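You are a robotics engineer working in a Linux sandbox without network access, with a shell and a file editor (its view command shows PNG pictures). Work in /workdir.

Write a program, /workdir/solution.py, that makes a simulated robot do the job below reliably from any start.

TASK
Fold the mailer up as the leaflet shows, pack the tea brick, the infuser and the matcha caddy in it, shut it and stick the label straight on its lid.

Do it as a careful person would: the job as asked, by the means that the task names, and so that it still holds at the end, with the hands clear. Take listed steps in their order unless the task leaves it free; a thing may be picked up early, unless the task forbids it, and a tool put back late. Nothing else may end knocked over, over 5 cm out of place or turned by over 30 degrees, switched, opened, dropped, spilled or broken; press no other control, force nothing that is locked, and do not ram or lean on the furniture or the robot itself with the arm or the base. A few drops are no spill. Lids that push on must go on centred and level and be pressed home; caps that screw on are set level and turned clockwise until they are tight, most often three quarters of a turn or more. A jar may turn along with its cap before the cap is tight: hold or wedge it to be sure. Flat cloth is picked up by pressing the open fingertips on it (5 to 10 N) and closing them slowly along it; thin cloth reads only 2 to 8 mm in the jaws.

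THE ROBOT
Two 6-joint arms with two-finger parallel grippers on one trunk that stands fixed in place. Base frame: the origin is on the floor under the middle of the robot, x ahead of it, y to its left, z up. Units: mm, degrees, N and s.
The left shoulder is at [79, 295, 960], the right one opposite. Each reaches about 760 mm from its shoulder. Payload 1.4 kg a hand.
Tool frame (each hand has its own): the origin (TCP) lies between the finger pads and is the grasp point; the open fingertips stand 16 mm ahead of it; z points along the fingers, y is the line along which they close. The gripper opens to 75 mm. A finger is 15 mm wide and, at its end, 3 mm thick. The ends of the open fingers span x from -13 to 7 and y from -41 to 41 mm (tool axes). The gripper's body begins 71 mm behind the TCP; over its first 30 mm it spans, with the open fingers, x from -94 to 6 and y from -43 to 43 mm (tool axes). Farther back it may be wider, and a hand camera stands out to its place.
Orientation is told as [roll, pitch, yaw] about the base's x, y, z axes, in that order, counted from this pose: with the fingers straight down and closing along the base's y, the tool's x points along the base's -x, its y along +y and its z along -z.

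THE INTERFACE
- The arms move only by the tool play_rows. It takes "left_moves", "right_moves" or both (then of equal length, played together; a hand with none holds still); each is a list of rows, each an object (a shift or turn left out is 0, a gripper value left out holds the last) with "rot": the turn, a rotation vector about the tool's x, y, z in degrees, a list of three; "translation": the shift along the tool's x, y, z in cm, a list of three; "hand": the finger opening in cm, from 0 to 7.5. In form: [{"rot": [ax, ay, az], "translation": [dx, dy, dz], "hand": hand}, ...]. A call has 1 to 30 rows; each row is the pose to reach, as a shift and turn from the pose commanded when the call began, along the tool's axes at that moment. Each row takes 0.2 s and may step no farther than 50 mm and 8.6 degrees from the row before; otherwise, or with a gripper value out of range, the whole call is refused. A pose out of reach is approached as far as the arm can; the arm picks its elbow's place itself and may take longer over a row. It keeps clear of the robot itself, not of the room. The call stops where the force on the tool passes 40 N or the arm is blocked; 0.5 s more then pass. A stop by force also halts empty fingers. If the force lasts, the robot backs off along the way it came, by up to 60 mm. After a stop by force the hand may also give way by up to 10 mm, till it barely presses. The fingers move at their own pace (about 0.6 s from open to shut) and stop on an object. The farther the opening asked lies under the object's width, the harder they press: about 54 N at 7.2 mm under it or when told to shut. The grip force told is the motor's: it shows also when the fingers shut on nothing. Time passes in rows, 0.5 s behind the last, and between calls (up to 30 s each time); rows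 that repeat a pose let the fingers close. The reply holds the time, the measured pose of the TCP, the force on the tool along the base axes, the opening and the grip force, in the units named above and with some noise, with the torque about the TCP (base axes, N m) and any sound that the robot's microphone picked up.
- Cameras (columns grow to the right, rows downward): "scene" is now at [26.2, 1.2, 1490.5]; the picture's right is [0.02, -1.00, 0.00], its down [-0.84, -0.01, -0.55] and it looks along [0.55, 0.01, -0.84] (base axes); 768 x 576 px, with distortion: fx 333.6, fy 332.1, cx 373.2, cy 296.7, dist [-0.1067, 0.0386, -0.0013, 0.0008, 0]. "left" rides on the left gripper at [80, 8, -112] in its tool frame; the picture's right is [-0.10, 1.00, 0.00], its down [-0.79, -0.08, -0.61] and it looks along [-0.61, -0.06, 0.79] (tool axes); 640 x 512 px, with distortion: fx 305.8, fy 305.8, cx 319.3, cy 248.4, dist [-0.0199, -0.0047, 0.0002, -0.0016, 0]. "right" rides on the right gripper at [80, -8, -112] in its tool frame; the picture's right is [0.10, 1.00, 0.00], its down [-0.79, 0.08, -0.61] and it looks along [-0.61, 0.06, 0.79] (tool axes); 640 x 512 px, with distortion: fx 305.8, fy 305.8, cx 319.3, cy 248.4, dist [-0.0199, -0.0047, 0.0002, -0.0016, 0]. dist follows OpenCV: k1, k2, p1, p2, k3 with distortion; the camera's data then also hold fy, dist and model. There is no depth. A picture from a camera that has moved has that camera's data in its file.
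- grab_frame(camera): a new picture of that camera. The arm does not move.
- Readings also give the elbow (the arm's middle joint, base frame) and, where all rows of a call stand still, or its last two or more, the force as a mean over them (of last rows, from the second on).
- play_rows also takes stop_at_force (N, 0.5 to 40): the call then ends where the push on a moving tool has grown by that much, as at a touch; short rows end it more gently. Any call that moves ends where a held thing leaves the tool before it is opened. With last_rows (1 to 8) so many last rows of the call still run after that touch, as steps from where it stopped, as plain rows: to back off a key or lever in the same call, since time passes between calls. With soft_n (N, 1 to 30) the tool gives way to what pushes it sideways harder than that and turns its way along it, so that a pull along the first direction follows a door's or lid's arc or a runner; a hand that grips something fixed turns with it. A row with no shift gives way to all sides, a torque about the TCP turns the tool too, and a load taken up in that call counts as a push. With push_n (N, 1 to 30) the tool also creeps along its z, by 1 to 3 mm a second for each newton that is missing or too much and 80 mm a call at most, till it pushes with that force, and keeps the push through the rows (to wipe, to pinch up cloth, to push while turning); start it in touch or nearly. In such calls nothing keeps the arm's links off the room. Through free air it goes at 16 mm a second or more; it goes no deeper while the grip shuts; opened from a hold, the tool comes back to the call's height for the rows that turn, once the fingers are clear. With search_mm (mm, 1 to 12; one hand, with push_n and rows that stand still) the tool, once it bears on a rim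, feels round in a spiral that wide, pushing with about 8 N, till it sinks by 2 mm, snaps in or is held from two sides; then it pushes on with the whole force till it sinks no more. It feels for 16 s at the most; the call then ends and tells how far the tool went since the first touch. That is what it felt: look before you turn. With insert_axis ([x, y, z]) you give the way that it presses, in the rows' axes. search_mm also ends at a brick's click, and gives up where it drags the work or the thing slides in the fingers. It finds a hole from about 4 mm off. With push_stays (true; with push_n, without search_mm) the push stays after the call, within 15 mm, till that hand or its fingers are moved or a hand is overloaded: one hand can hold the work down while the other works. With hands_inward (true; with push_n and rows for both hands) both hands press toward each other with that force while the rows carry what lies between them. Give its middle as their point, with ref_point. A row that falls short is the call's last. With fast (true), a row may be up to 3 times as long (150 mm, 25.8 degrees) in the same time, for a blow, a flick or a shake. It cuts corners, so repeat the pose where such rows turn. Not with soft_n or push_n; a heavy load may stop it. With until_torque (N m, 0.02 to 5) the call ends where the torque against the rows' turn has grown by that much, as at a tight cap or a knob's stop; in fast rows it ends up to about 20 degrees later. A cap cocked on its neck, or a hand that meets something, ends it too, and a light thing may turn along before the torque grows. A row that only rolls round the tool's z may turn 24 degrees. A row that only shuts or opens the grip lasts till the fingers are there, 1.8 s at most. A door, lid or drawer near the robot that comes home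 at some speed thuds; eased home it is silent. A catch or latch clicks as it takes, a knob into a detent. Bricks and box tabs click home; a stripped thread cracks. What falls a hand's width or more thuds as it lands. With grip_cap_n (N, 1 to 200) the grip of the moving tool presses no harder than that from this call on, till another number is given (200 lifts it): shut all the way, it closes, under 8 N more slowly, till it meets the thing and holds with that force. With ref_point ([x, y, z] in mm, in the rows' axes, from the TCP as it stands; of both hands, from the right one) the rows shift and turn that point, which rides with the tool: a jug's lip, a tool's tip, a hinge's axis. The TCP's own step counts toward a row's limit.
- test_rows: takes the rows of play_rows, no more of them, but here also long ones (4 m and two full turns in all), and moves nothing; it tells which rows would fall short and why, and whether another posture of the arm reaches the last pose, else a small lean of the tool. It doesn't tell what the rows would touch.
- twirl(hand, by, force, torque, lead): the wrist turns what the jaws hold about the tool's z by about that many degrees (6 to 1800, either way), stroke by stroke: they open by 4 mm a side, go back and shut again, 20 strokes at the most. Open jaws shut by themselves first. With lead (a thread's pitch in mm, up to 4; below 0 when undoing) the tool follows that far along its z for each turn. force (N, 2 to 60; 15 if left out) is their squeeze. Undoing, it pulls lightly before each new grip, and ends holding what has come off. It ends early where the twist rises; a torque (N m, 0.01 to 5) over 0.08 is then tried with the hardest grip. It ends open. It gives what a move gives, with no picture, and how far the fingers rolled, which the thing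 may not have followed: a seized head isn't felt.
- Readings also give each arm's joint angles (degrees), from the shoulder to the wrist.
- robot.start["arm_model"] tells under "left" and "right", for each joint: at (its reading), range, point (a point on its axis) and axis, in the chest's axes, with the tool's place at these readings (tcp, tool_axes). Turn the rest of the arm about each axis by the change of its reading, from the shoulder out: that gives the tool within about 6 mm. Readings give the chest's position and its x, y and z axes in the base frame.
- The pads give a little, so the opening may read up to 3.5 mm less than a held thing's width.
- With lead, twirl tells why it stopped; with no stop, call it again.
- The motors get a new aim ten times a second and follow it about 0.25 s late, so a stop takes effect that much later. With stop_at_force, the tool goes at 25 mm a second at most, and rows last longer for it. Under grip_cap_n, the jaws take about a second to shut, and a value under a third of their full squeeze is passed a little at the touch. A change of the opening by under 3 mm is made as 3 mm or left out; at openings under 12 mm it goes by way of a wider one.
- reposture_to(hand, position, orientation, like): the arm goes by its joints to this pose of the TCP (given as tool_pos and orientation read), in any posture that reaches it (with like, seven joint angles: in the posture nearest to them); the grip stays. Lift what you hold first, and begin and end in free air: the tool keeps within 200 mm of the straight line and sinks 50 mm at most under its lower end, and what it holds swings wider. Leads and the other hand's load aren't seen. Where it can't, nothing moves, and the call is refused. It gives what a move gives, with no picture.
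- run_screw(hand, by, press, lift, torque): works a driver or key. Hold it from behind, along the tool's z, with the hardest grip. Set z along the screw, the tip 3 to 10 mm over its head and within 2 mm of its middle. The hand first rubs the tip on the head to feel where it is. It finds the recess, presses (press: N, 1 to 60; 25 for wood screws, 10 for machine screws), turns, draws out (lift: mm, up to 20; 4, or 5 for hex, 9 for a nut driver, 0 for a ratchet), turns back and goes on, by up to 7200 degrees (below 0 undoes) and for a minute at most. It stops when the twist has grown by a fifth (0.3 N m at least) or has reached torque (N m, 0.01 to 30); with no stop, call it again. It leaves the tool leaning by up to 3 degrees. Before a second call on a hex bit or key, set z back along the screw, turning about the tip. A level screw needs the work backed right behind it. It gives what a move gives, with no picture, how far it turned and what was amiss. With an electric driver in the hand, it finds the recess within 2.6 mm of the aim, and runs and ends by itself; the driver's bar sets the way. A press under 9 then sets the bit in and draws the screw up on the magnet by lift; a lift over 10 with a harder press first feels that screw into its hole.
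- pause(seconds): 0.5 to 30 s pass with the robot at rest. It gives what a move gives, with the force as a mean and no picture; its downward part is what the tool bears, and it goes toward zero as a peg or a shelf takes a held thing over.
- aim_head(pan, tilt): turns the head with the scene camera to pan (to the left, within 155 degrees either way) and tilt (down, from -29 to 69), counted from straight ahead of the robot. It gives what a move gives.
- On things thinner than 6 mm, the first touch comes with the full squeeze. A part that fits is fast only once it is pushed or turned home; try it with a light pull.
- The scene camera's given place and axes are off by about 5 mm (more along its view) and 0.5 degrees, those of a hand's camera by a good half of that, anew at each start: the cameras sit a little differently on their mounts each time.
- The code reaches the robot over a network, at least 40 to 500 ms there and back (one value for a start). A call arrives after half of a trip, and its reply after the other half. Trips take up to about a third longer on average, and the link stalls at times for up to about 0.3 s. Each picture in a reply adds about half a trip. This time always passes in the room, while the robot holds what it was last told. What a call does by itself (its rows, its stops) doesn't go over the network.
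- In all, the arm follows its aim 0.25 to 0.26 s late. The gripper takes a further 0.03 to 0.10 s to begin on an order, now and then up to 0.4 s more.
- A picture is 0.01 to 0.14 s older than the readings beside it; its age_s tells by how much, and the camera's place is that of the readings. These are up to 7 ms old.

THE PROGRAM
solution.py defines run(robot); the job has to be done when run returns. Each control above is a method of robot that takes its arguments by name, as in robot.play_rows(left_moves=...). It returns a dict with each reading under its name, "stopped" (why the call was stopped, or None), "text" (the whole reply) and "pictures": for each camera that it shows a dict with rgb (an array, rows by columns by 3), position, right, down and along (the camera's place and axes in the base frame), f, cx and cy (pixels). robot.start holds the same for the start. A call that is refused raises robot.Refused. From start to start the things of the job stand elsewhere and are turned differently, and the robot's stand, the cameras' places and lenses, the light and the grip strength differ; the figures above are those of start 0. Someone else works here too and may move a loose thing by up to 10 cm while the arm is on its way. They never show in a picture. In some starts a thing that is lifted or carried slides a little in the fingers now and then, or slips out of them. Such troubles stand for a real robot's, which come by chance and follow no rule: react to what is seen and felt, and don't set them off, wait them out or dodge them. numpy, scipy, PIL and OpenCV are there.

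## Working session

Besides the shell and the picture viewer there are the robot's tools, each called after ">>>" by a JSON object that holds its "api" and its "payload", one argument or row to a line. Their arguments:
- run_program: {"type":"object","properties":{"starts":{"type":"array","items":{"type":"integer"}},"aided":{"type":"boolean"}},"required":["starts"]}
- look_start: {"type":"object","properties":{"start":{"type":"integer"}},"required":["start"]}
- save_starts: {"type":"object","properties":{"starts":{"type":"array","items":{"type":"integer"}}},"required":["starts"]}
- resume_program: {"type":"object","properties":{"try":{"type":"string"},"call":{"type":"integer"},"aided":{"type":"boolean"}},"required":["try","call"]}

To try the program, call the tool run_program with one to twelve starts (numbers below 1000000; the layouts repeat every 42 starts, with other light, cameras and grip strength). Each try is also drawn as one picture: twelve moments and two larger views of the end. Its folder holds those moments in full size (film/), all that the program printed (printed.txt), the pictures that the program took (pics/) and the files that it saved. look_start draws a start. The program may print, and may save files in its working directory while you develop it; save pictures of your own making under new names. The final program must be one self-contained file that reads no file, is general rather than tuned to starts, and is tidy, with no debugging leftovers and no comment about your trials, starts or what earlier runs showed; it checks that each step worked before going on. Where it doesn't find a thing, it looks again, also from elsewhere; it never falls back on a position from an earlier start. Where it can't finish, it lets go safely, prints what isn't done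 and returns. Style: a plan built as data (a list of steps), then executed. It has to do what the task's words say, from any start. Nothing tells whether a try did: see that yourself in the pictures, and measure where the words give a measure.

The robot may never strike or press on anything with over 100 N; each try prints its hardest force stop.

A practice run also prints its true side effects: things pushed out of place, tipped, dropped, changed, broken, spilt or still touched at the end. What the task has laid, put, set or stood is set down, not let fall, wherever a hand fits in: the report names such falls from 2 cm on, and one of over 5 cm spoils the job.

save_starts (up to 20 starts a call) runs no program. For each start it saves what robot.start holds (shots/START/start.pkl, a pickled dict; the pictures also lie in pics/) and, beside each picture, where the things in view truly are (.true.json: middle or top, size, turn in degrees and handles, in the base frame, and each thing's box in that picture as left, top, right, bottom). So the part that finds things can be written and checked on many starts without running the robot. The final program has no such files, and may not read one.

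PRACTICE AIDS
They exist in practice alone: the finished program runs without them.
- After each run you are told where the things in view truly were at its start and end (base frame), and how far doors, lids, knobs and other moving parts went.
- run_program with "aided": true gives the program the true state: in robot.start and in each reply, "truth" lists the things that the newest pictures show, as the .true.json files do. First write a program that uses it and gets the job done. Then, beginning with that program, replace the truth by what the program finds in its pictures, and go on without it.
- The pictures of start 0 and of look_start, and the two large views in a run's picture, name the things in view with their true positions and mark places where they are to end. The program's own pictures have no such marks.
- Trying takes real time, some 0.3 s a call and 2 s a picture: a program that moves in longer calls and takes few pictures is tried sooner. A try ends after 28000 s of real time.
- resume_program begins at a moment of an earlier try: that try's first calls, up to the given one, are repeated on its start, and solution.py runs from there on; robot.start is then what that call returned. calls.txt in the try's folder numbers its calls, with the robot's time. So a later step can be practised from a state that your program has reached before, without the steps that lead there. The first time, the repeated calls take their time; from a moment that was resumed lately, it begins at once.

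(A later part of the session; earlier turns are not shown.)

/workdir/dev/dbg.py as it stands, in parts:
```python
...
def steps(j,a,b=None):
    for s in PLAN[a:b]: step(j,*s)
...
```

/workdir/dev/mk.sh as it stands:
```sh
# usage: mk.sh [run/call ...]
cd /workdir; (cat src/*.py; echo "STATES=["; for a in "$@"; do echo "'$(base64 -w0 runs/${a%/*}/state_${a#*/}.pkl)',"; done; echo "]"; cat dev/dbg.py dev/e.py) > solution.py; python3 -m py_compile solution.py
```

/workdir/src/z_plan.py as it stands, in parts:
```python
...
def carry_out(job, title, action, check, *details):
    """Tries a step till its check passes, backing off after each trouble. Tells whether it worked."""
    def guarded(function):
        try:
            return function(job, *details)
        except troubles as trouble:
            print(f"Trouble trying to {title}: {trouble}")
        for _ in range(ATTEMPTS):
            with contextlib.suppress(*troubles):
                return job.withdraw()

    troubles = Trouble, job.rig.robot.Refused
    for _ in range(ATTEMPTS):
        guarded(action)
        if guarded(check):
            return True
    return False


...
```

```bash
cd /workdir; cat src/g_sides.py
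```

```text
# ---------------------------------------------------------------- rolling the side walls


def clamp(job, hand, z=22):
    """Pinches the front wall, sets it upright and presses it on the table."""
    def wall(angle, v, z, spin=90, **more):
        return At(panel_pose("front", {"front": angle - 90}) @ to((-55.5, v, z), lean(0, 30, spin)).pose, **more)

    angle = np.clip(job.folds["front"], 68, 86)
    job.move(hand, [wall(angle - 8, 120, 110, 75, grip=45, speed=220), wall(angle, 55, 75), wall(angle, 35, z, speed=80),
                    At(grip=0, rows=5)])
    require(job.hands[hand].opening > 0.5, "the front wall is not in the fingers")
    job.move(hand, [wall(89, 35, z, push=-12 * Z, rows=5)])
    job.folds["front"] = 89


def unclamp(job, hand):
    job.move(hand, [At(push=0, rows=4), At(grip=40, rows=3), job.shifted(hand, (0, 25, 60)), job.shifted(hand, (-20, 70, 100))])


def carry_to(job, hand, y, yaw):
    """Slides the mailer by its clamped front wall."""
    target, here = on_table(max(402, job.room["front"] + 70), y, yaw), job.hands[hand].goal
    there = target @ inverse(job.box) @ here
    watch = job.placed(OTHER[hand], WATCH, target)
    job.rig.move({hand: [At(push=0), At(frame(9 * Z) @ here), At(frame(9 * Z) @ there), At(there, rows=2), At(push=-12 * Z)],
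                  OTHER[hand]: [At(), At(), watch]}, speed=80)
    job.box = target
    job.sight([OTHER[hand]])


def crease_back_ear(job, hand):
    def arc(angle, radius, z, axes, force=1.3, **more):
        return to((55.5 - radius * sin(angle), 90 + radius * cos(angle), z), lean(*axes),
                  push=force * vec(-cos(angle), -sin(angle), 0), **more)

    job.move(hand, [arc(-10, 110, 80, (-5, 48, 0), 0, grip=0, speed=220), arc(-37, 75, 30, (-5, 48, 0), 0, speed=150),
                    arc(-58, 51, 18, (-5, 48, 0), 0), arc(-30, 38, 18, (-8, 50, 0)), arc(0, 37, 18, (-22, 54, -2)),
                    arc(30, 38, 17, (-36, 48, -12)), arc(60, 39, 16, (-43, 42, -16)), arc(90, 40, 14, (-48, 24, -12)),
                    arc(120, 40, 12, (-49, 11, -5)), arc(143, 39, 10, (-52, 5, -6)), At(rows=20)], speed=60)
    job.move(hand, [arc(110, 42, 14, (-49, 12, -5), 0), arc(95, 62, 30, (-46, 20, -5), 0), arc(85, 75, 80, (-38, 25, 10), 0)], speed=80)


def crease_front_ear(job, hand):
    def arc(angle, radius, z, back, opening, force=1.3, **more):
        return to((radius * sin(angle) - 55.5, 90 + radius * cos(angle), z), lean(back, 40, 90), opening / 2, grip=opening,
                  push=force * vec(cos(angle), -sin(angle), 0), **more)

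    job.move(hand, [arc(-45, 55, 80, -12, 20, 0, speed=150), arc(-55, 46, 20, -12, 20, 0, speed=150), arc(0, 38, 20, -12, 30),
                    arc(45, 38, 20, -10, 55), arc(85, 38, 20, -6, 55), arc(120, 38, 22, -3, 48), arc(135, 38, 22, 0, 36)], speed=60)
    job.move(hand, [to((-46.5, 57, 22), lean(0, 40, 90), grip=21, push=0, rows=3), At(rows=20)])
    job.move(hand, [to((-40, 57, 24), lean(0, 40, 90), grip=45), to((-45, 70, 80), lean(-10, 35, 90))], speed=80)


def roll_side(job, hand):
    """Gets a finger under the side flap, rolls it over the ears and squeezes it till its tabs click into their slots."""
    def tilted(out):
        return lean(0, out, 0) @ turn(Y * -28)

    def arc(outer, inner, out, opening, force, u=-10):
        pose = panel_pose("left inner", {"left outer": outer, "left top": min(90, 0.8 * inner), "left inner": max(inner - 90, 0.2 * inner)})
        return to(carry(pose, (u, 195, 0)), tilted(out), -opening / 2, grip=opening, push=force * pose[:3, 2])

    job.expected, job.rig.heard = {f"{hand} outer": 52, f"{hand} top": 50, f"{hand} inner": 65}, ""
    if job.folds.get(f"{hand} top", 0) + job.folds.get(f"{hand} inner", 0) > 70:
        path = [to((-12, v, z), tilted(38), 37, grip=75, speed=120) for v, z in ((160, 90), (150, 30), (122, 32), (97, 38))]
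        path.append(arc(90, 95, 18, 52, 0.5))
    else:
        down, up = (job.shifted(OTHER[hand], (0, 0, z), speed=70) for z in (0, 42))
        job.move(hand, [to((-20, 200, 90), tilted(48), grip=0, speed=220), to((-20, 232, 45), tilted(48))])
        job.move(hand, [At(), to((-20, 226, 20), tilted(48))], [At(push=0), up])
        job.move(hand, [to((-20, 199, 16), tilted(48)), arc(8, 8, 48, 0, 0.5, -20), At()], [At(), down, At(push=-12 * Z)], speed=60)
        path = [arc(25, 15, 48, 0, 1, -17), arc(50, 18, 48, 0, 1, -13), arc(85, 20, 35, 40, 1.5), arc(90, 40, 20, 70, 2.5),
                arc(90, 70, 15, 70, 2.5), arc(90, 95, 10, 60, 2.5)]
    job.move(hand, path + [arc(90, 120, 5, 52, 2.5), arc(90, 145, 3, 38, 2), arc(90, 157, 0, 31, 1.5)], speed=60)
    require(job.hands[hand].opening < 40, f"the {hand} wall does not roll in")
    for z in (18, 14, 11):
        job.move(hand, [to((-6, 82, z), tilted(0), grip=31, push=-1.5 * Z, rows=3)])
        job.move(hand, [to((-6, 87, z + 2), tilted(0), grip=0, push=0, rows=9)])
        if job.hands[hand].opening < 12:
            break
        job.move(hand, [At(grip=31)])
    for squeeze in (8, 12, 16):
        if "click" not in job.rig.heard and job.hands[hand].opening < 13:
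            job.move(hand, [to((-3, 89, z + 5 - squeeze), tilted(0), push=-(squeeze + 3) * Z, rows=5), At(rows=2)], grip_cap_n=squeeze)
    if "click" in job.rig.heard:
        wall = {f"{hand} {name}": 90 for name in ("back ear", "front ear", "top", "inner")}
        job.locked |= {*wall, "front", "back"}
        job.folds, job.expected = {**job.folds, **wall, f"{hand} outer": 90, "front": 89, "back": 89}, {}
    job.move(hand, [At(push=0)])
    job.move(hand, [At(grip=30 if "click" in job.rig.heard else 75)], grip_cap_n=200)
    job.move(hand, [to((-15, 89, 72), tilted(0))])


def fold_side(job, hand):
    holder, ears = OTHER[hand], {f"{hand} back ear": crease_back_ear, f"{hand} front ear": crease_front_ear}
    clamp(job, holder)
    carry_to(job, holder, job.between_things(-35, 310, 222) if hand == "left" else min(job.between_things(60, 175, 355), 225), 2 * SIDE[hand])
    job.expected = dict.fromkeys(ears, 88)
    for ear, crease in ears.items():
        if job.folds.get(ear, 0) < 75:
            crease(job, hand)
    job.move(hand, [WATCH, At()], speed=220)
    job.sight([hand])
    require(min(job.folds[ear] for ear in ears) > 70, f"the {hand} ears spring back")
    roll_side(job, hand)
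    unclamp(job, holder)


def is_locked(job, hand):
    job.inspect()
    return f"{hand} inner" in job.locked and job.folds[f"{hand} outer"] > 82
```

```bash
cd /workdir; sed -i 's/troubles = Trouble, job.rig.robot.Refused/troubles = Trouble, job.rig.robot.Refused, ValueError/' src/z_plan.py; cat > dev/e.py <<'E'
def go(j): steps(j,0)
E
sh dev/mk.sh
```

```text
(no output)
```

>>> {"api": "run_program", "payload": {
  "starts": [18,87,56,54,52,47,42,51,57,50,103,102],
  "aided": true
}}

```text
start 18: the program ran to its end; ended at 728 s after 341 calls; force stops 0; side effects: none; picture: runs/106_start18/film.png
truly, at the start (base frame, mm): mailer middle [313.0, 32.0, 741.0], turned -82.0 degrees; tea brick middle [408.0, 429.0, 755.0], turned 157.0 degrees; mailer inside top [317.0, 32.0, 743.0], turned -82.0 degrees; infuser middle [374.0, 353.0, 757.0], turned 153.0 degrees; matcha caddy middle [452.0, 496.0, 757.0], turned 153.0 degrees; label middle [359.0, -304.0, 815.0], turned -88.0 degrees; mailer front wall middle [231.0, 20.0, 741.0], turned to 0.0 degrees (shut 90.0, open 0.0); mailer right front ear middle [247.0, -93.0, 741.0], turned to -0.0 degrees (shut 90.0, open 0.0); mailer right outer wall middle [329.0, -88.0, 741.0], turned to -0.0 degrees (shut 90.0, open 0.0); mailer right wall top middle [333.0, -119.0, 741.0], turned to 0.0 degrees (shut 90.0, open 0.0); mailer back wall middle [395.0, 43.0, 741.0], turned to -0.0 degrees (shut 90.0, open 0.0); mailer right inner wall middle [338.0, -149.0, 741.0], turned to 0.0 degrees (shut 90.0, open 0.0); mailer right back ear middle [409.0, -70.0, 741.0], turned to 0.0 degrees (shut 90.0, open 0.0); mailer left front ear middle [216.0, 134.0, 741.0], turned to -0.0 degrees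 (shut 90.0, open 0.0); mailer left outer wall middle [296.0, 151.0, 741.0], turned to -0.0 degrees (shut 90.0, open 0.0); mailer left back ear middle [378.0, 156.0, 741.0], turned to 0.0 degrees (shut 90.0, open 0.0)
truly, at the end (base frame, mm): mailer middle [394.0, 20.0, 741.0], turned -91.0 degrees; label middle [391.0, -1.0, 797.0], turned -91.0 degrees; mailer left wall top middle [395.0, 110.0, 797.0], turned to 80.5 degrees (shut 90.0, open 0.0); mailer right wall top middle [392.0, -70.0, 797.0], turned to 80.3 degrees (shut 90.0, open 0.0); label feeder middle [399.0, -303.0, 777.0], turned -88.0 degrees; mailer left outer wall middle [395.0, 114.0, 769.0], turned to 89.6 degrees (shut 90.0, open 0.0); mailer left inner wall middle [395.0, 107.0, 771.0], turned to 98.7 degrees (shut 90.0, open 0.0); mailer right outer wall middle [392.0, -73.0, 769.0], turned to 89.6 degrees (shut 90.0, open 0.0); mailer right inner wall middle [392.0, -66.0, 771.0], turned to 98.9 degrees (shut 90.0, open 0.0); mailer lid middle [394.0, 20.0, 794.0], turned to 91.5 degrees (shut 90.0, open 0.0); mailer back wall middle [449.0, 19.0, 769.0], turned to 91.0 degrees (shut 90.0, open 0.0); mailer front wall middle [338.0, 21.0, 769.0], turned to 89.4 degrees (shut 90.0, open 0.0); order tray middle [409.0, 423.0, 744.0], turned 153.0 degrees; mailer leaflet middle [719.0, 70.0, 873.0], turned -94.0 degrees
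truly, parts that move: mailer front wall turns from 90 (shut) to 0 (open) degrees: 0 at the start, 0 to 140.9 on the way, 89.4 at the end; mailer right front ear turns from 90 (shut) to 0 (open) degrees: -0 at the start, -12.9 to 155.3 on the way, 89.5 at the end; mailer right outer wall turns from 90 (shut) to 0 (open) degrees: -0 at the start, -0.1 to 90.1 on the way, 89.6 at the end; mailer right wall top turns from 90 (shut) to 0 (open) degrees: 0 at the start, 0 to 98.5 on the way, 80.3 at the end; mailer back wall turns from 90 (shut) to 0 (open) degrees: -0 at the start, -0.8 to 160.3 on the way, 91 at the end; mailer right inner wall turns from 90 (shut) to 0 (open) degrees: 0 at the start, 0 to 112.7 on the way, 98.9 at the end; mailer right back ear turns from 90 (shut) to 0 (open) degrees: 0 at the start, -71.3 to 160.9 on the way, 89.5 at the end; mailer left front ear turns from 90 (shut) to 0 (open) degrees: -0 at the start, -12.9 to 154.2 on the way, 89.5 at the end

start 87: the program ran to its end; ended at 791 s after 354 calls; force stops 0; side effects: none; picture: runs/106_start87/film.png
truly, at the start (base frame, mm): mailer middle [284.0, -55.0, 741.0], turned -71.0 degrees; tea brick middle [408.0, 300.0, 755.0], turned 76.0 degrees; mailer inside top [288.0, -54.0, 743.0], turned -71.0 degrees; infuser middle [328.0, 322.0, 757.0], turned 72.0 degrees; matcha caddy middle [482.0, 267.0, 757.0], turned 72.0 degrees; label middle [299.0, -394.0, 815.0], turned -84.0 degrees; mailer back wall middle [363.0, -27.0, 741.0], turned to -0.0 degrees (shut 90.0, open 0.0); mailer right outer wall middle [324.0, -169.0, 741.0], turned to -0.0 degrees (shut 90.0, open 0.0); mailer right back ear middle [399.0, -136.0, 741.0], turned to 0.0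 degrees (shut 90.0, open 0.0); mailer front wall middle [206.0, -82.0, 741.0], turned to 0.0 degrees (shut 90.0, open 0.0); mailer right wall top middle [334.0, -198.0, 741.0], turned to 0.0 degrees (shut 90.0, open 0.0); mailer lid middle [439.0, -1.0, 741.0], turned to -0.0 degrees (shut 90.0, open 0.0); mailer right front ear middle [245.0, -190.0, 741.0], turned to -0.0 degrees (shut 90.0, open 0.0); mailer right lid wing middle [474.0, -97.0, 741.0], turned to 0.0 degrees (shut 90.0, open 0.0); mailer right inner wall middle [344.0, -227.0, 741.0], turned to 0.0 degrees (shut 90.0, open 0.0); mailer left back ear middle [324.0, 80.0, 741.0], turned to 0.0 degrees (shut 90.0, open 0.0)
truly, at the end (base frame, mm): mailer middle [392.0, 24.0, 741.0], turned -90.0 degrees; label middle [391.0, 3.0, 796.0], turned -92.0 degrees; mailer left wall top middle [392.0, 115.0, 797.0], turned to 81.1 degrees (shut 90.0, open 0.0); mailer right wall top middle [392.0, -66.0, 797.0], turned to 80.3 degrees (shut 90.0, open 0.0); order tray middle [402.0, 298.0, 744.0], turned 72.0 degrees; mailer left outer wall middle [392.0, 118.0, 769.0], turned to 89.6 degrees (shut 90.0, open 0.0); mailer right outer wall middle [392.0, -69.0, 769.0], turned to 89.6 degrees (shut 90.0, open 0.0); mailer left inner wall middle [392.0, 111.0, 771.0], turned to 98.0 degrees (shut 90.0, open 0.0); mailer right inner wall middle [392.0, -62.0, 771.0], turned to 98.9 degrees (shut 90.0, open 0.0); mailer lid middle [393.0, 24.0, 794.0], turned to 91.5 degrees (shut 90.0, open 0.0); label feeder middle [339.0, -390.0, 777.0], turned -84.0 degrees; mailer back wall middle [447.0, 24.0, 769.0], turned to 91.0 degrees (shut 90.0, open 0.0); mailer front wall middle [336.0, 24.0, 769.0], turned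 to 89.4 degrees (shut 90.0, open 0.0); mailer leaflet middle [764.0, -80.0, 873.0], turned -91.0 degrees
truly, parts that move: mailer back wall turns from 90 (shut) to 0 (open) degrees: -0 at the start, -0.9 to 159.8 on the way, 91 at the end; mailer right outer wall turns from 90 (shut) to 0 (open) degrees: -0 at the start, -0.1 to 90.2 on the way, 89.6 at the end; mailer right back ear turns from 90 (shut) to 0 (open) degrees: 0 at the start, -69.7 to 157.1 on the way, 89.5 at the end; mailer front wall turns from 90 (shut) to 0 (open) degrees: 0 at the start, 0 to 139.9 on the way, 89.4 at the end; mailer right wall top turns from 90 (shut) to 0 (open) degrees: 0 at the start, 0 to 98.4 on the way, 80.3 at the end; mailer lid turns from 90 (shut) to 0 (open) degrees: -0 at the start, -37.8 to 91.5 on the way, 91.5 at the end; mailer right front ear turns from 90 (shut) to 0 (open) degrees: -0 at the start, -10.5 to 153.4 on the way, 89.5 at the end; mailer right lid wing turns from 90 (shut) to 0 (open) degrees: 0 at the start, 0 to 161.3 on the way, 94.5 at the end

start 56: the program ran to its end; ended at 781 s after 357 calls; force stops 0; side effects: none; picture: runs/106_start56/film.png
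truly, at the start (base frame, mm): mailer middle [350.0, -131.0, 741.0], turned -89.0 degrees; tea brick middle [367.0, 269.0, 755.0], turned -49.0 degrees; mailer inside top [354.0, -131.0, 743.0], turned -89.0 degrees; infuser middle [431.0, 322.0, 757.0], turned -53.0 degrees; matcha caddy middle [298.0, 228.0, 757.0], turned -53.0 degrees; label middle [356.0, -416.0, 815.0], turned -95.0 degrees; mailer right outer wall middle [351.0, -252.0, 741.0], turned to -0.0 degrees (shut 90.0, open 0.0); mailer back wall middle [433.0, -130.0, 741.0], turned to -0.0 degrees (shut 90.0, open 0.0); mailer front wall middle [267.0, -132.0, 741.0], turned to 0.0 degrees (shut 90.0, open 0.0); mailer right back ear middle [432.0, -245.0, 741.0], turned to 0.0 degrees (shut 90.0, open 0.0); mailer right wall top middle [351.0, -283.0, 741.0], turned to 0.0 degrees (shut 90.0, open 0.0); mailer right front ear middle [269.0, -246.0, 741.0], turned to -0.0 degrees (shut 90.0, open 0.0); mailer right inner wall middle [351.0, -313.0, 741.0], turned to 0.0 degrees (shut 90.0, open 0.0); mailer lid middle [514.0, -130.0, 741.0], turned to -0.0 degrees (shut 90.0, open 0.0); mailer left outer wall middle [348.0, -10.0, 741.0], turned to -0.0 degrees (shut 90.0, open 0.0); mailer right lid wing middle [516.0, -232.0, 741.0], turned to 0.0 degrees (shut 90.0, open 0.0)
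truly, at the end (base frame, mm): mailer middle [399.0, 30.0, 741.0], turned -90.0 degrees; label middle [401.0, 7.0, 796.0], turned -90.0 degrees; mailer left wall top middle [399.0, 120.0, 797.0], turned to 81.4 degrees (shut 90.0, open 0.0); mailer right wall top middle [399.0, -60.0, 797.0], turned to 80.3 degrees (shut 90.0, open 0.0); order tray middle [369.0, 275.0, 744.0], turned -53.0 degrees; mailer left outer wall middle [399.0, 124.0, 769.0], turned to 89.6 degrees (shut 90.0, open 0.0); mailer right outer wall middle [399.0, -64.0, 769.0], turned to 89.6 degrees (shut 90.0, open 0.0); mailer left inner wall middle [399.0, 116.0, 771.0], turned to 97.7 degrees (shut 90.0, open 0.0); mailer right inner wall middle [399.0, -56.0, 771.0], turned to 98.9 degrees (shut 90.0, open 0.0); mailer lid middle [400.0, 30.0, 794.0], turned to 91.5 degrees (shut 90.0, open 0.0); mailer back wall middle [454.0, 30.0, 769.0], turned to 91.0 degrees (shut 90.0, open 0.0); mailer front wall middle [343.0, 30.0, 769.0], turned to 89.4 degrees (shut 90.0, open 0.0); label feeder middle [396.0, -419.0, 777.0], turned -95.0 degrees; mailer leaflet middle [774.0, -130.0, 873.0], turned -90.0 degrees
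truly, parts that move: mailer right outer wall turns from 90 (shut) to 0 (open) degrees: -0 at the start, -0.1 to 90.1 on the way, 89.6 at the end; mailer back wall turns from 90 (shut) to 0 (open) degrees: -0 at the start, -0.5 to 160.8 on the way, 91 at the end; mailer front wall turns from 90 (shut) to 0 (open) degrees: 0 at the start, 0 to 140.5 on the way, 89.4 at the end; mailer right back ear turns from 90 (shut) to 0 (open) degrees: 0 at the start, -72.9 to 157.3 on the way, 89.5 at the end; mailer right wall top turns from 90 (shut) to 0 (open) degrees: 0 at the start, 0 to 98.4 on the way, 80.3 at the end; mailer right front ear turns from 90 (shut) to 0 (open) degrees: -0 at the start, -11.7 to 153.6 on the way, 89.5 at the end; mailer right inner wall turns from 90 (shut) to 0 (open) degrees: 0 at the start, 0 to 112.9 on the way, 98.9 at the end; mailer lid turns from 90 (shut) to 0 (open) degrees: -0 at the start, -35.9 to 91.5 on the way, 91.5 at the end

start 54: the program ran to its end; ended at 703 s after 332 calls; force stops 0; side effects: none; picture: runs/106_start54/film.png
truly, at the start (base frame, mm): mailer middle [367.0, 49.0, 741.0], turned -62.0 degrees; tea brick middle [468.0, 413.0, 755.0], turned 77.0 degrees; mailer inside top [371.0, 51.0, 743.0], turned -62.0 degrees; infuser middle [387.0, 435.0, 757.0], turned 73.0 degrees; matcha caddy middle [541.0, 381.0, 757.0], turned 73.0 degrees; label middle [388.0, -299.0, 815.0], turned -86.0 degrees; mailer front wall middle [294.0, 10.0, 741.0], turned to 0.0 degrees (shut 90.0, open 0.0); mailer right front ear middle [348.0, -90.0, 741.0], turned to -0.0 degrees (shut 90.0, open 0.0); mailer left front ear middle [241.0, 111.0, 741.0], turned to -0.0 degrees (shut 90.0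, open 0.0); mailer right outer wall middle [424.0, -58.0, 741.0], turned to -0.0 degrees (shut 90.0, open 0.0); mailer right wall top middle [438.0, -85.0, 741.0], turned to 0.0 degrees (shut 90.0, open 0.0); mailer left outer wall middle [310.0, 156.0, 741.0], turned to -0.0 degrees (shut 90.0, open 0.0); mailer right inner wall middle [452.0, -112.0, 741.0], turned to 0.0 degrees (shut 90.0, open 0.0); mailer left inner wall middle [282.0, 210.0, 741.0], turned to 0.0 degrees (shut 90.0, open 0.0); mailer back wall middle [441.0, 88.0, 741.0], turned to -0.0 degrees (shut 90.0, open 0.0); mailer left wall top middle [296.0, 183.0, 741.0], turned to 0.0 degrees (shut 90.0, open 0.0)
truly, at the end (base frame, mm): mailer middle [391.0, 26.0, 741.0], turned -89.0 degrees; label middle [392.0, 6.0, 796.0], turned -90.0 degrees; mailer left wall top middle [390.0, 116.0, 797.0], turned to 81.1 degrees (shut 90.0, open 0.0); mailer right wall top middle [393.0, -64.0, 797.0], turned to 80.4 degrees (shut 90.0, open 0.0); label feeder middle [428.0, -296.0, 777.0], turned -86.0 degrees; mailer left outer wall middle [390.0, 120.0, 769.0], turned to 89.6 degrees (shut 90.0, open 0.0); mailer right outer wall middle [393.0, -67.0, 769.0], turned to 89.6 degrees (shut 90.0, open 0.0); mailer left inner wall middle [390.0, 113.0, 771.0], turned to 98.1 degrees (shut 90.0, open 0.0); mailer right inner wall middle [393.0, -60.0, 771.0], turned to 98.7 degrees (shut 90.0, open 0.0); mailer lid middle [392.0, 26.0, 794.0], turned to 91.4 degrees (shut 90.0, open 0.0); order tray middle [462.0, 411.0, 744.0], turned 73.0 degrees; mailer back wall middle [446.0, 27.0, 769.0], turned to 91.1 degrees (shut 90.0, open 0.0); mailer tuck flap middle [339.0, 26.0, 768.0], turned to 88.1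 degrees (shut 90.0, open 0.0); mailer front wall middle [336.0, 26.0, 769.0], turned to 89.3 degrees (shut 90.0, open 0.0); mailer leaflet middle [770.0, 97.0, 873.0], turned -95.0 degrees
truly, parts that move: mailer front wall turns from 90 (shut) to 0 (open) degrees: 0 at the start, 0 to 138.3 on the way, 89.3 at the end; mailer right front ear turns from 90 (shut) to 0 (open) degrees: -0 at the start, -6.2 to 154 on the way, 89.5 at the end; mailer left front ear turns from 90 (shut) to 0 (open) degrees: -0 at the start, -6.2 to 153.9 on the way, 89.5 at the end; mailer right outer wall turns from 90 (shut) to 0 (open) degrees: -0 at the start, -0.1 to 90.1 on the way, 89.6 at the end; mailer right wall top turns from 90 (shut) to 0 (open) degrees: 0 at the start, 0 to 98.3 on the way, 80.4 at the end; mailer left outer wall turns from 90 (shut) to 0 (open) degrees: -0 at the start, -0 to 90.1 on the way, 89.6 at the end; mailer right inner wall turns from 90 (shut) to 0 (open) degrees: 0 at the start, 0 to 110.6 on the way, 98.7 at the end; mailer left inner wall turns from 90 (shut) to 0 (open) degrees: 0 at the start, 0 to 112.4 on the way, 98.1 at the end

start 52: the program ran to its end; ended at 755 s after 352 calls; force stops 0; side effects: none; picture: runs/106_start52/film.png
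truly, at the start (base frame, mm): mailer middle [396.0, -19.0, 741.0], turned -104.0 degrees; tea brick middle [434.0, 379.0, 755.0], turned -179.0 degrees; mailer inside top [400.0, -20.0, 743.0], turned -104.0 degrees; infuser middle [434.0, 296.0, 757.0], turned 177.0 degrees; matcha caddy middle [447.0, 459.0, 757.0], turned 177.0 degrees; label middle [398.0, -332.0, 815.0], turned -65.0 degrees; label feeder middle [434.0, -315.0, 777.0], turned -65.0 degrees; mailer right inner wall middle [350.0, -195.0, 741.0], turned to 0.0 degrees (shut 90.0, open 0.0); mailer right wall top middle [358.0, -166.0, 741.0], turned to 0.0 degrees (shut 90.0, open 0.0); order tray middle [438.0, 374.0, 744.0], turned 177.0 degrees; mailer right outer wall middle [366.0, -136.0, 741.0], turned to -0.0 degrees (shut 90.0, open 0.0); mailer right back ear middle [447.0, -150.0, 741.0], turned to 0.0 degrees (shut 90.0, open 0.0); mailer right front ear middle [288.0, -109.0, 741.0], turned to -0.0 degrees (shut 90.0, open 0.0); mailer right lid wing middle [531.0, -159.0, 741.0], turned to 0.0 degrees (shut 90.0, open 0.0)
truly, at the end (base frame, mm): mailer middle [399.0, 28.0, 741.0], turned -90.0 degrees; label middle [401.0, 3.0, 796.0], turned -90.0 degrees; mailer left wall top middle [399.0, 118.0, 797.0], turned to 80.2 degrees (shut 90.0, open 0.0); mailer right wall top middle [400.0, -63.0, 797.0], turned to 80.7 degrees (shut 90.0, open 0.0); mailer left outer wall middle [399.0, 121.0, 769.0], turned to 89.6 degrees (shut 90.0, open 0.0); mailer right outer wall middle [400.0, -66.0, 769.0], turned to 89.6 degrees (shut 90.0, open 0.0); mailer left inner wall middle [399.0, 114.0, 771.0], turned to 99.0 degrees (shut 90.0, open 0.0); mailer right inner wall middle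 [400.0, -59.0, 771.0], turned to 98.4 degrees (shut 90.0, open 0.0); label feeder middle [434.0, -315.0, 777.0], turned -65.0 degrees; order tray middle [438.0, 374.0, 744.0], turned 177.0 degrees; mailer lid middle [400.0, 28.0, 794.0], turned to 91.5 degrees (shut 90.0, open 0.0); mailer back wall middle [454.0, 28.0, 769.0], turned to 91.0 degrees (shut 90.0, open 0.0); mailer tuck flap middle [346.0, 27.0, 768.0], turned to 88.0 degrees (shut 90.0, open 0.0); mailer front wall middle [343.0, 27.0, 769.0], turned to 89.4 degrees (shut 90.0, open 0.0)
truly, parts that move: mailer right inner wall turns from 90 (shut) to 0 (open) degrees: 0 at the start, 0 to 105.2 on the way, 98.4 at the end; mailer right wall top turns from 90 (shut) to 0 (open) degrees: 0 at the start, 0 to 98.4 on the way, 80.7 at the end; mailer right outer wall turns from 90 (shut) to 0 (open) degrees: -0 at the start, -0.1 to 90.1 on the way, 89.6 at the end; mailer right back ear turns from 90 (shut) to 0 (open) degrees: 0 at the start, -70 to 156.4 on the way, 89.5 at the end; mailer right front ear turns from 90 (shut) to 0 (open) degrees: -0 at the start, -5.4 to 153.9 on the way, 89.5 at the end; mailer right lid wing turns from 90 (shut) to 0 (open) degrees: 0 at the start, 0 to 161.7 on the way, 94.5 at the end; mailer left inner wall turns from 90 (shut) to 0 (open) degrees: 0 at the start, 0 to 111.3 on the way, 99 at the end; mailer left front ear turns from 90 (shut) to 0 (open) degrees: -0 at the start, -5.4 to 154 on the way, 89.5 at the end

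start 47: the program ran to its end; ended at 696 s after 334 calls; force stops 0; side effects: none; picture: runs/106_start47/film.png
truly, at the start (base frame, mm): mailer middle [302.0, 72.0, 741.0], turned -120.0 degrees; tea brick middle [383.0, 369.0, 755.0], turned -99.0 degrees; mailer inside top [305.0, 70.0, 743.0], turned -120.0 degrees; infuser middle [464.0, 354.0, 757.0], turned -103.0 degrees; matcha caddy middle [307.0, 397.0, 757.0], turned -103.0 degrees; label middle [368.0, -267.0, 815.0], turned -126.0 degrees; mailer right outer wall middle [241.0, -32.0, 741.0], turned to -0.0 degrees (shut 90.0, open 0.0); mailer right wall top middle [225.0, -59.0, 741.0], turned to 0.0 degrees (shut 90.0, open 0.0); mailer right back ear middle [315.0, -68.0, 741.0], turned to 0.0 degrees (shut 90.0, open 0.0); mailer right inner wall middle [210.0, -85.0, 741.0], turned to 0.0 degrees (shut 90.0, open 0.0); mailer right front ear middle [174.0, 15.0, 741.0], turned to -0.0 degrees (shut 90.0, open 0.0); mailer back wall middle [374.0, 30.0, 741.0], turned to -0.0 degrees (shut 90.0, open 0.0); mailer front wall middle [230.0, 114.0, 741.0], turned to 0.0 degrees (shut 90.0, open 0.0); mailer right lid wing middle [393.0, -99.0, 741.0], turned to 0.0 degrees (shut 90.0, open 0.0); mailer lid middle [444.0, -11.0, 741.0], turned to -0.0 degrees (shut 90.0, open 0.0); mailer left front ear middle [289.0, 212.0, 741.0], turned to -0.0 degrees (shut 90.0, open 0.0)
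truly, at the end (base frame, mm): mailer middle [402.0, 20.0, 741.0], turned -90.0 degrees; label middle [397.0, 0.0, 796.0], turned -89.0 degrees; mailer left wall top middle [402.0, 110.0, 797.0], turned to 80.4 degrees (shut 90.0, open 0.0); label feeder middle [400.0, -290.0, 777.0], turned -126.0 degrees; mailer right wall top middle [403.0, -70.0, 797.0], turned to 80.3 degrees (shut 90.0, open 0.0); mailer left outer wall middle [402.0, 113.0, 769.0], turned to 89.6 degrees (shut 90.0, open 0.0); mailer right outer wall middle [403.0, -74.0, 769.0], turned to 89.6 degrees (shut 90.0, open 0.0); mailer left inner wall middle [402.0, 106.0, 771.0], turned to 98.8 degrees (shut 90.0, open 0.0); mailer right inner wall middle [403.0, -67.0, 771.0], turned to 98.8 degrees (shut 90.0, open 0.0); order tray middle [389.0, 372.0, 744.0], turned -103.0 degrees; mailer lid middle [403.0, 20.0, 794.0], turned to 91.5 degrees (shut 90.0, open 0.0); mailer back wall middle [457.0, 20.0, 769.0], turned to 91.0 degrees (shut 90.0, open 0.0); mailer front wall middle [347.0, 20.0, 769.0], turned to 89.4 degrees (shut 90.0, open 0.0); mailer leaflet middle [772.0, 32.0, 873.0], turned -90.0 degrees
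truly, parts that move: mailer right outer wall turns from 90 (shut) to 0 (open) degrees: -0 at the start, -0.1 to 90.2 on the way, 89.6 at the end; mailer right wall top turns from 90 (shut) to 0 (open) degrees: 0 at the start, 0 to 98.3 on the way, 80.3 at the end; mailer right back ear turns from 90 (shut) to 0 (open) degrees: 0 at the start, -73.2 to 158.8 on the way, 89.5 at the end; mailer right inner wall turns from 90 (shut) to 0 (open) degrees: 0 at the start, 0 to 114.9 on the way, 98.8 at the end; mailer right front ear turns from 90 (shut) to 0 (open) degrees: -0 at the start, -6.5 to 154.6 on the way, 89.5 at the end; mailer back wall turns from 90 (shut) to 0 (open) degrees: -0 at the start, -0.8 to 160.8 on the way, 91 at the end; mailer front wall turns from 90 (shut) to 0 (open) degrees: 0 at the start, 0 to 138.5 on the way, 89.4 at the end; mailer right lid wing turns from 90 (shut) to 0 (open) degrees: 0 at the start, 0 to 162.4 on the way, 94.9 at the end

start 42: the program ran to its end; ended at 709 s after 346 calls; force stops 0; side effects: none; picture: runs/106_start42/film.png
truly, at the start (base frame, mm): mailer middle [475.0, 54.0, 741.0], turned -97.0 degrees; tea brick middle [488.0, 349.0, 755.0], turned -79.0 degrees; mailer inside top [479.0, 53.0, 743.0], turned -97.0 degrees; infuser middle [569.0, 364.0, 757.0], turned -83.0 degrees; matcha caddy middle [407.0, 348.0, 757.0], turned -83.0 degrees; label middle [472.0, -301.0, 815.0], turned -129.0 degrees; mailer right front ear middle [380.0, -50.0, 741.0], turned to -0.0 degrees (shut 90.0, open 0.0); mailer left front ear middle [407.0, 177.0, 741.0], turned to -0.0 degrees (shut 90.0, open 0.0); mailer front wall middle [393.0, 63.0, 741.0], turned to 0.0 degrees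 (shut 90.0, open 0.0); mailer right wall top middle [457.0, -97.0, 741.0], turned to 0.0 degrees (shut 90.0, open 0.0); mailer right outer wall middle [460.0, -67.0, 741.0], turned to -0.0 degrees (shut 90.0, open 0.0); mailer right inner wall middle [453.0, -127.0, 741.0], turned to 0.0 degrees (shut 90.0, open 0.0); mailer left wall top middle [493.0, 204.0, 741.0], turned to 0.0 degrees (shut 90.0, open 0.0); mailer left outer wall middle [489.0, 174.0, 741.0], turned to -0.0 degrees (shut 90.0, open 0.0); mailer left inner wall middle [496.0, 234.0, 741.0], turned to 0.0 degrees (shut 90.0, open 0.0); order tray middle [492.0, 354.0, 744.0], turned -83.0 degrees
truly, at the end (base frame, mm): mailer middle [385.0, 23.0, 741.0], turned -89.0 degrees; label middle [384.0, 4.0, 796.0], turned -90.0 degrees; mailer left wall top middle [384.0, 114.0, 797.0], turned to 80.3 degrees (shut 90.0, open 0.0); mailer right wall top middle [386.0, -67.0, 797.0], turned to 80.9 degrees (shut 90.0, open 0.0); mailer left outer wall middle [384.0, 117.0, 769.0], turned to 89.6 degrees (shut 90.0, open 0.0); mailer left inner wall middle [384.0, 110.0, 771.0], turned to 98.9 degrees (shut 90.0, open 0.0); mailer right outer wall middle [386.0, -70.0, 769.0], turned to 89.6 degrees (shut 90.0, open 0.0); mailer right inner wall middle [386.0, -63.0, 771.0], turned to 98.3 degrees (shut 90.0, open 0.0); label feeder middle [503.0, -326.0, 777.0], turned -129.0 degrees; order tray middle [492.0, 354.0, 744.0], turned -83.0 degrees; mailer lid middle [385.0, 23.0, 794.0], turned to 91.5 degrees (shut 90.0, open 0.0); mailer back wall middle [440.0, 24.0, 769.0], turned to 91.0 degrees (shut 90.0, open 0.0); mailer front wall middle [329.0, 23.0, 769.0], turned to 89.4 degrees (shut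 90.0, open 0.0)
truly, parts that move: mailer right front ear turns from 90 (shut) to 0 (open) degrees: -0 at the start, -12.8 to 154 on the way, 89.5 at the end; mailer left front ear turns from 90 (shut) to 0 (open) degrees: -0 at the start, -12.8 to 154.7 on the way, 89.5 at the end; mailer front wall turns from 90 (shut) to 0 (open) degrees: 0 at the start, 0 to 140.9 on the way, 89.4 at the end; mailer right wall top turns from 90 (shut) to 0 (open) degrees: 0 at the start, 0 to 98.3 on the way, 80.9 at the end; mailer right outer wall turns from 90 (shut) to 0 (open) degrees: -0 at the start, -0.1 to 90.3 on the way, 89.6 at the end; mailer right inner wall turns from 90 (shut) to 0 (open) degrees: 0 at the start, 0 to 108.5 on the way, 98.3 at the end; mailer left wall top turns from 90 (shut) to 0 (open) degrees: 0 at the start, 0 to 98.1 on the way, 80.3 at the end; mailer left outer wall turns from 90 (shut) to 0 (open) degrees: -0 at the start, -0 to 90 on the way, 89.6 at the end

start 51: the program ran to its end; ended at 763 s after 333 calls; force stops 0; side effects: none; picture: runs/106_start51/film.png
truly, at the start (base frame, mm): mailer middle [401.0, 38.0, 741.0], turned -87.0 degrees; tea brick middle [456.0, 336.0, 755.0], turned -79.0 degrees; mailer inside top [405.0, 38.0, 743.0], turned -87.0 degrees; infuser middle [538.0, 350.0, 757.0], turned -83.0 degrees; matcha caddy middle [376.0, 334.0, 757.0], turned -83.0 degrees; label middle [418.0, -314.0, 815.0], turned -117.0 degrees; mailer right front ear middle [326.0, -81.0, 741.0], turned to -0.0 degrees (shut 90.0, open 0.0); mailer front wall middle [318.0, 33.0, 741.0], turned to 0.0 degrees (shut 90.0, open 0.0); mailer right outer wall middle [408.0, -83.0, 741.0], turned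 to -0.0 degrees (shut 90.0, open 0.0); mailer right wall top middle [410.0, -114.0, 741.0], turned to 0.0 degrees (shut 90.0, open 0.0); mailer left inner wall middle [390.0, 220.0, 741.0], turned to 0.0 degrees (shut 90.0, open 0.0); mailer right inner wall middle [412.0, -144.0, 741.0], turned to 0.0 degrees (shut 90.0, open 0.0); mailer left wall top middle [392.0, 189.0, 741.0], turned to 0.0 degrees (shut 90.0, open 0.0); mailer left front ear middle [313.0, 147.0, 741.0], turned to -0.0 degrees (shut 90.0, open 0.0); order tray middle [461.0, 340.0, 744.0], turned -83.0 degrees; mailer left outer wall middle [394.0, 159.0, 741.0], turned to -0.0 degrees (shut 90.0, open 0.0)
truly, at the end (base frame, mm): mailer middle [377.0, 30.0, 741.0], turned -89.0 degrees; label middle [377.0, 11.0, 796.0], turned -89.0 degrees; mailer left wall top middle [376.0, 121.0, 797.0], turned to 81.7 degrees (shut 90.0, open 0.0); mailer right wall top middle [379.0, -60.0, 797.0], turned to 80.2 degrees (shut 90.0, open 0.0); mailer left outer wall middle [376.0, 124.0, 769.0], turned to 89.5 degrees (shut 90.0, open 0.0); mailer left inner wall middle [376.0, 117.0, 770.0], turned to 97.5 degrees (shut 90.0, open 0.0); mailer right outer wall middle [379.0, -63.0, 769.0], turned to 89.6 degrees (shut 90.0, open 0.0); mailer right inner wall middle [379.0, -56.0, 771.0], turned to 98.9 degrees (shut 90.0, open 0.0); order tray middle [461.0, 340.0, 744.0], turned -83.0 degrees; label feeder middle [454.0, -332.0, 777.0], turned -117.0 degrees; mailer lid middle [378.0, 30.0, 794.0], turned to 91.5 degrees (shut 90.0, open 0.0); mailer back wall middle [432.0, 31.0, 769.0], turned to 91.0 degrees (shut 90.0, open 0.0); mailer front wall middle [321.0, 29.0, 769.0], turned to 89.4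 degrees (shut 90.0, open 0.0)
truly, parts that move: mailer right front ear turns from 90 (shut) to 0 (open) degrees: -0 at the start, -5.1 to 153.9 on the way, 89.5 at the end; mailer front wall turns from 90 (shut) to 0 (open) degrees: 0 at the start, 0 to 137.6 on the way, 89.4 at the end; mailer right outer wall turns from 90 (shut) to 0 (open) degrees: -0 at the start, -0.1 to 90.1 on the way, 89.6 at the end; mailer right wall top turns from 90 (shut) to 0 (open) degrees: 0 at the start, 0 to 98.3 on the way, 80.2 at the end; mailer left inner wall turns from 90 (shut) to 0 (open) degrees: 0 at the start, 0 to 105.6 on the way, 97.5 at the end; mailer right inner wall turns from 90 (shut) to 0 (open) degrees: 0 at the start, 0 to 112.6 on the way, 98.9 at the end; mailer left wall top turns from 90 (shut) to 0 (open) degrees: 0 at the start, 0 to 97.9 on the way, 81.7 at the end; mailer left front ear turns from 90 (shut) to 0 (open) degrees: -0 at the start, -5.1 to 153.8 on the way, 89.5 at the end

start 57: the program ran to its end; ended at 668 s after 331 calls; force stops 0; side effects: none; picture: runs/106_start57/film.png
truly, at the start (base frame, mm): mailer middle [384.0, 51.0, 741.0], turned -93.0 degrees; tea brick middle [495.0, 400.0, 755.0], turned -124.0 degrees; mailer inside top [388.0, 51.0, 743.0], turned -93.0 degrees; infuser middle [563.0, 353.0, 757.0], turned -128.0 degrees; matcha caddy middle [437.0, 456.0, 757.0], turned -128.0 degrees; label middle [409.0, -244.0, 815.0], turned -110.0 degrees; mailer right front ear middle [297.0, -59.0, 741.0], turned to -0.0 degrees (shut 90.0, open 0.0); mailer front wall middle [302.0, 55.0, 741.0], turned to 0.0 degrees (shut 90.0, open 0.0); mailer right outer wall middle [378.0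, -70.0, 741.0], turned to -0.0 degrees (shut 90.0, open 0.0); mailer right wall top middle [377.0, -101.0, 741.0], turned to 0.0 degrees (shut 90.0, open 0.0); mailer right inner wall middle [375.0, -131.0, 741.0], turned to 0.0 degrees (shut 90.0, open 0.0); mailer right back ear middle [460.0, -67.0, 741.0], turned to 0.0 degrees (shut 90.0, open 0.0); mailer left front ear middle [308.0, 169.0, 741.0], turned to -0.0 degrees (shut 90.0, open 0.0); mailer back wall middle [467.0, 47.0, 741.0], turned to -0.0 degrees (shut 90.0, open 0.0); mailer left outer wall middle [390.0, 172.0, 741.0], turned to -0.0 degrees (shut 90.0, open 0.0); label feeder middle [446.0, -257.0, 777.0], turned -110.0 degrees
truly, at the end (base frame, mm): mailer middle [407.0, 18.0, 741.0], turned -90.0 degrees; label middle [406.0, -1.0, 796.0], turned -90.0 degrees; label feeder middle [446.0, -257.0, 777.0], turned -110.0 degrees; mailer left wall top middle [407.0, 108.0, 797.0], turned to 80.9 degrees (shut 90.0, open 0.0); mailer right wall top middle [407.0, -72.0, 797.0], turned to 81.0 degrees (shut 90.0, open 0.0); mailer left outer wall middle [407.0, 112.0, 769.0], turned to 89.6 degrees (shut 90.0, open 0.0); mailer right outer wall middle [407.0, -75.0, 769.0], turned to 89.6 degrees (shut 90.0, open 0.0); mailer left inner wall middle [407.0, 104.0, 771.0], turned to 98.3 degrees (shut 90.0, open 0.0); mailer right inner wall middle [407.0, -68.0, 771.0], turned to 98.1 degrees (shut 90.0, open 0.0); mailer lid middle [408.0, 18.0, 794.0], turned to 91.5 degrees (shut 90.0, open 0.0); mailer front wall middle [352.0, 18.0, 769.0], turned to 89.4 degrees (shut 90.0, open 0.0); mailer back wall middle [463.0, 18.0, 769.0], turned to 91.0 degrees (shut 90.0, open 0.0); order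 tray middle [501.0, 401.0, 744.0], turned -128.0 degrees; mailer leaflet middle [839.0, 103.0, 873.0], turned -87.0 degrees
truly, parts that move: mailer right front ear turns from 90 (shut) to 0 (open) degrees: -0 at the start, -7.7 to 153.8 on the way, 89.5 at the end; mailer front wall turns from 90 (shut) to 0 (open) degrees: 0 at the start, 0 to 139.3 on the way, 89.4 at the end; mailer right outer wall turns from 90 (shut) to 0 (open) degrees: -0 at the start, -0.1 to 90.1 on the way, 89.6 at the end; mailer right wall top turns from 90 (shut) to 0 (open) degrees: 0 at the start, 0 to 98.5 on the way, 81 at the end; mailer right inner wall turns from 90 (shut) to 0 (open) degrees: 0 at the start, 0 to 110.9 on the way, 98.1 at the end; mailer right back ear turns from 90 (shut) to 0 (open) degrees: 0 at the start, -71.8 to 155.9 on the way, 89.5 at the end; mailer left front ear turns from 90 (shut) to 0 (open) degrees: -0 at the start, -7.7 to 154.5 on the way, 89.5 at the end; mailer back wall turns from 90 (shut) to 0 (open) degrees: -0 at the start, -0.8 to 160.5 on the way, 91 at the end

start 50: the program ran to its end; ended at 732 s after 360 calls; force stops 1, the hardest at 40 N; side effects: none; picture: runs/106_start50/film.png
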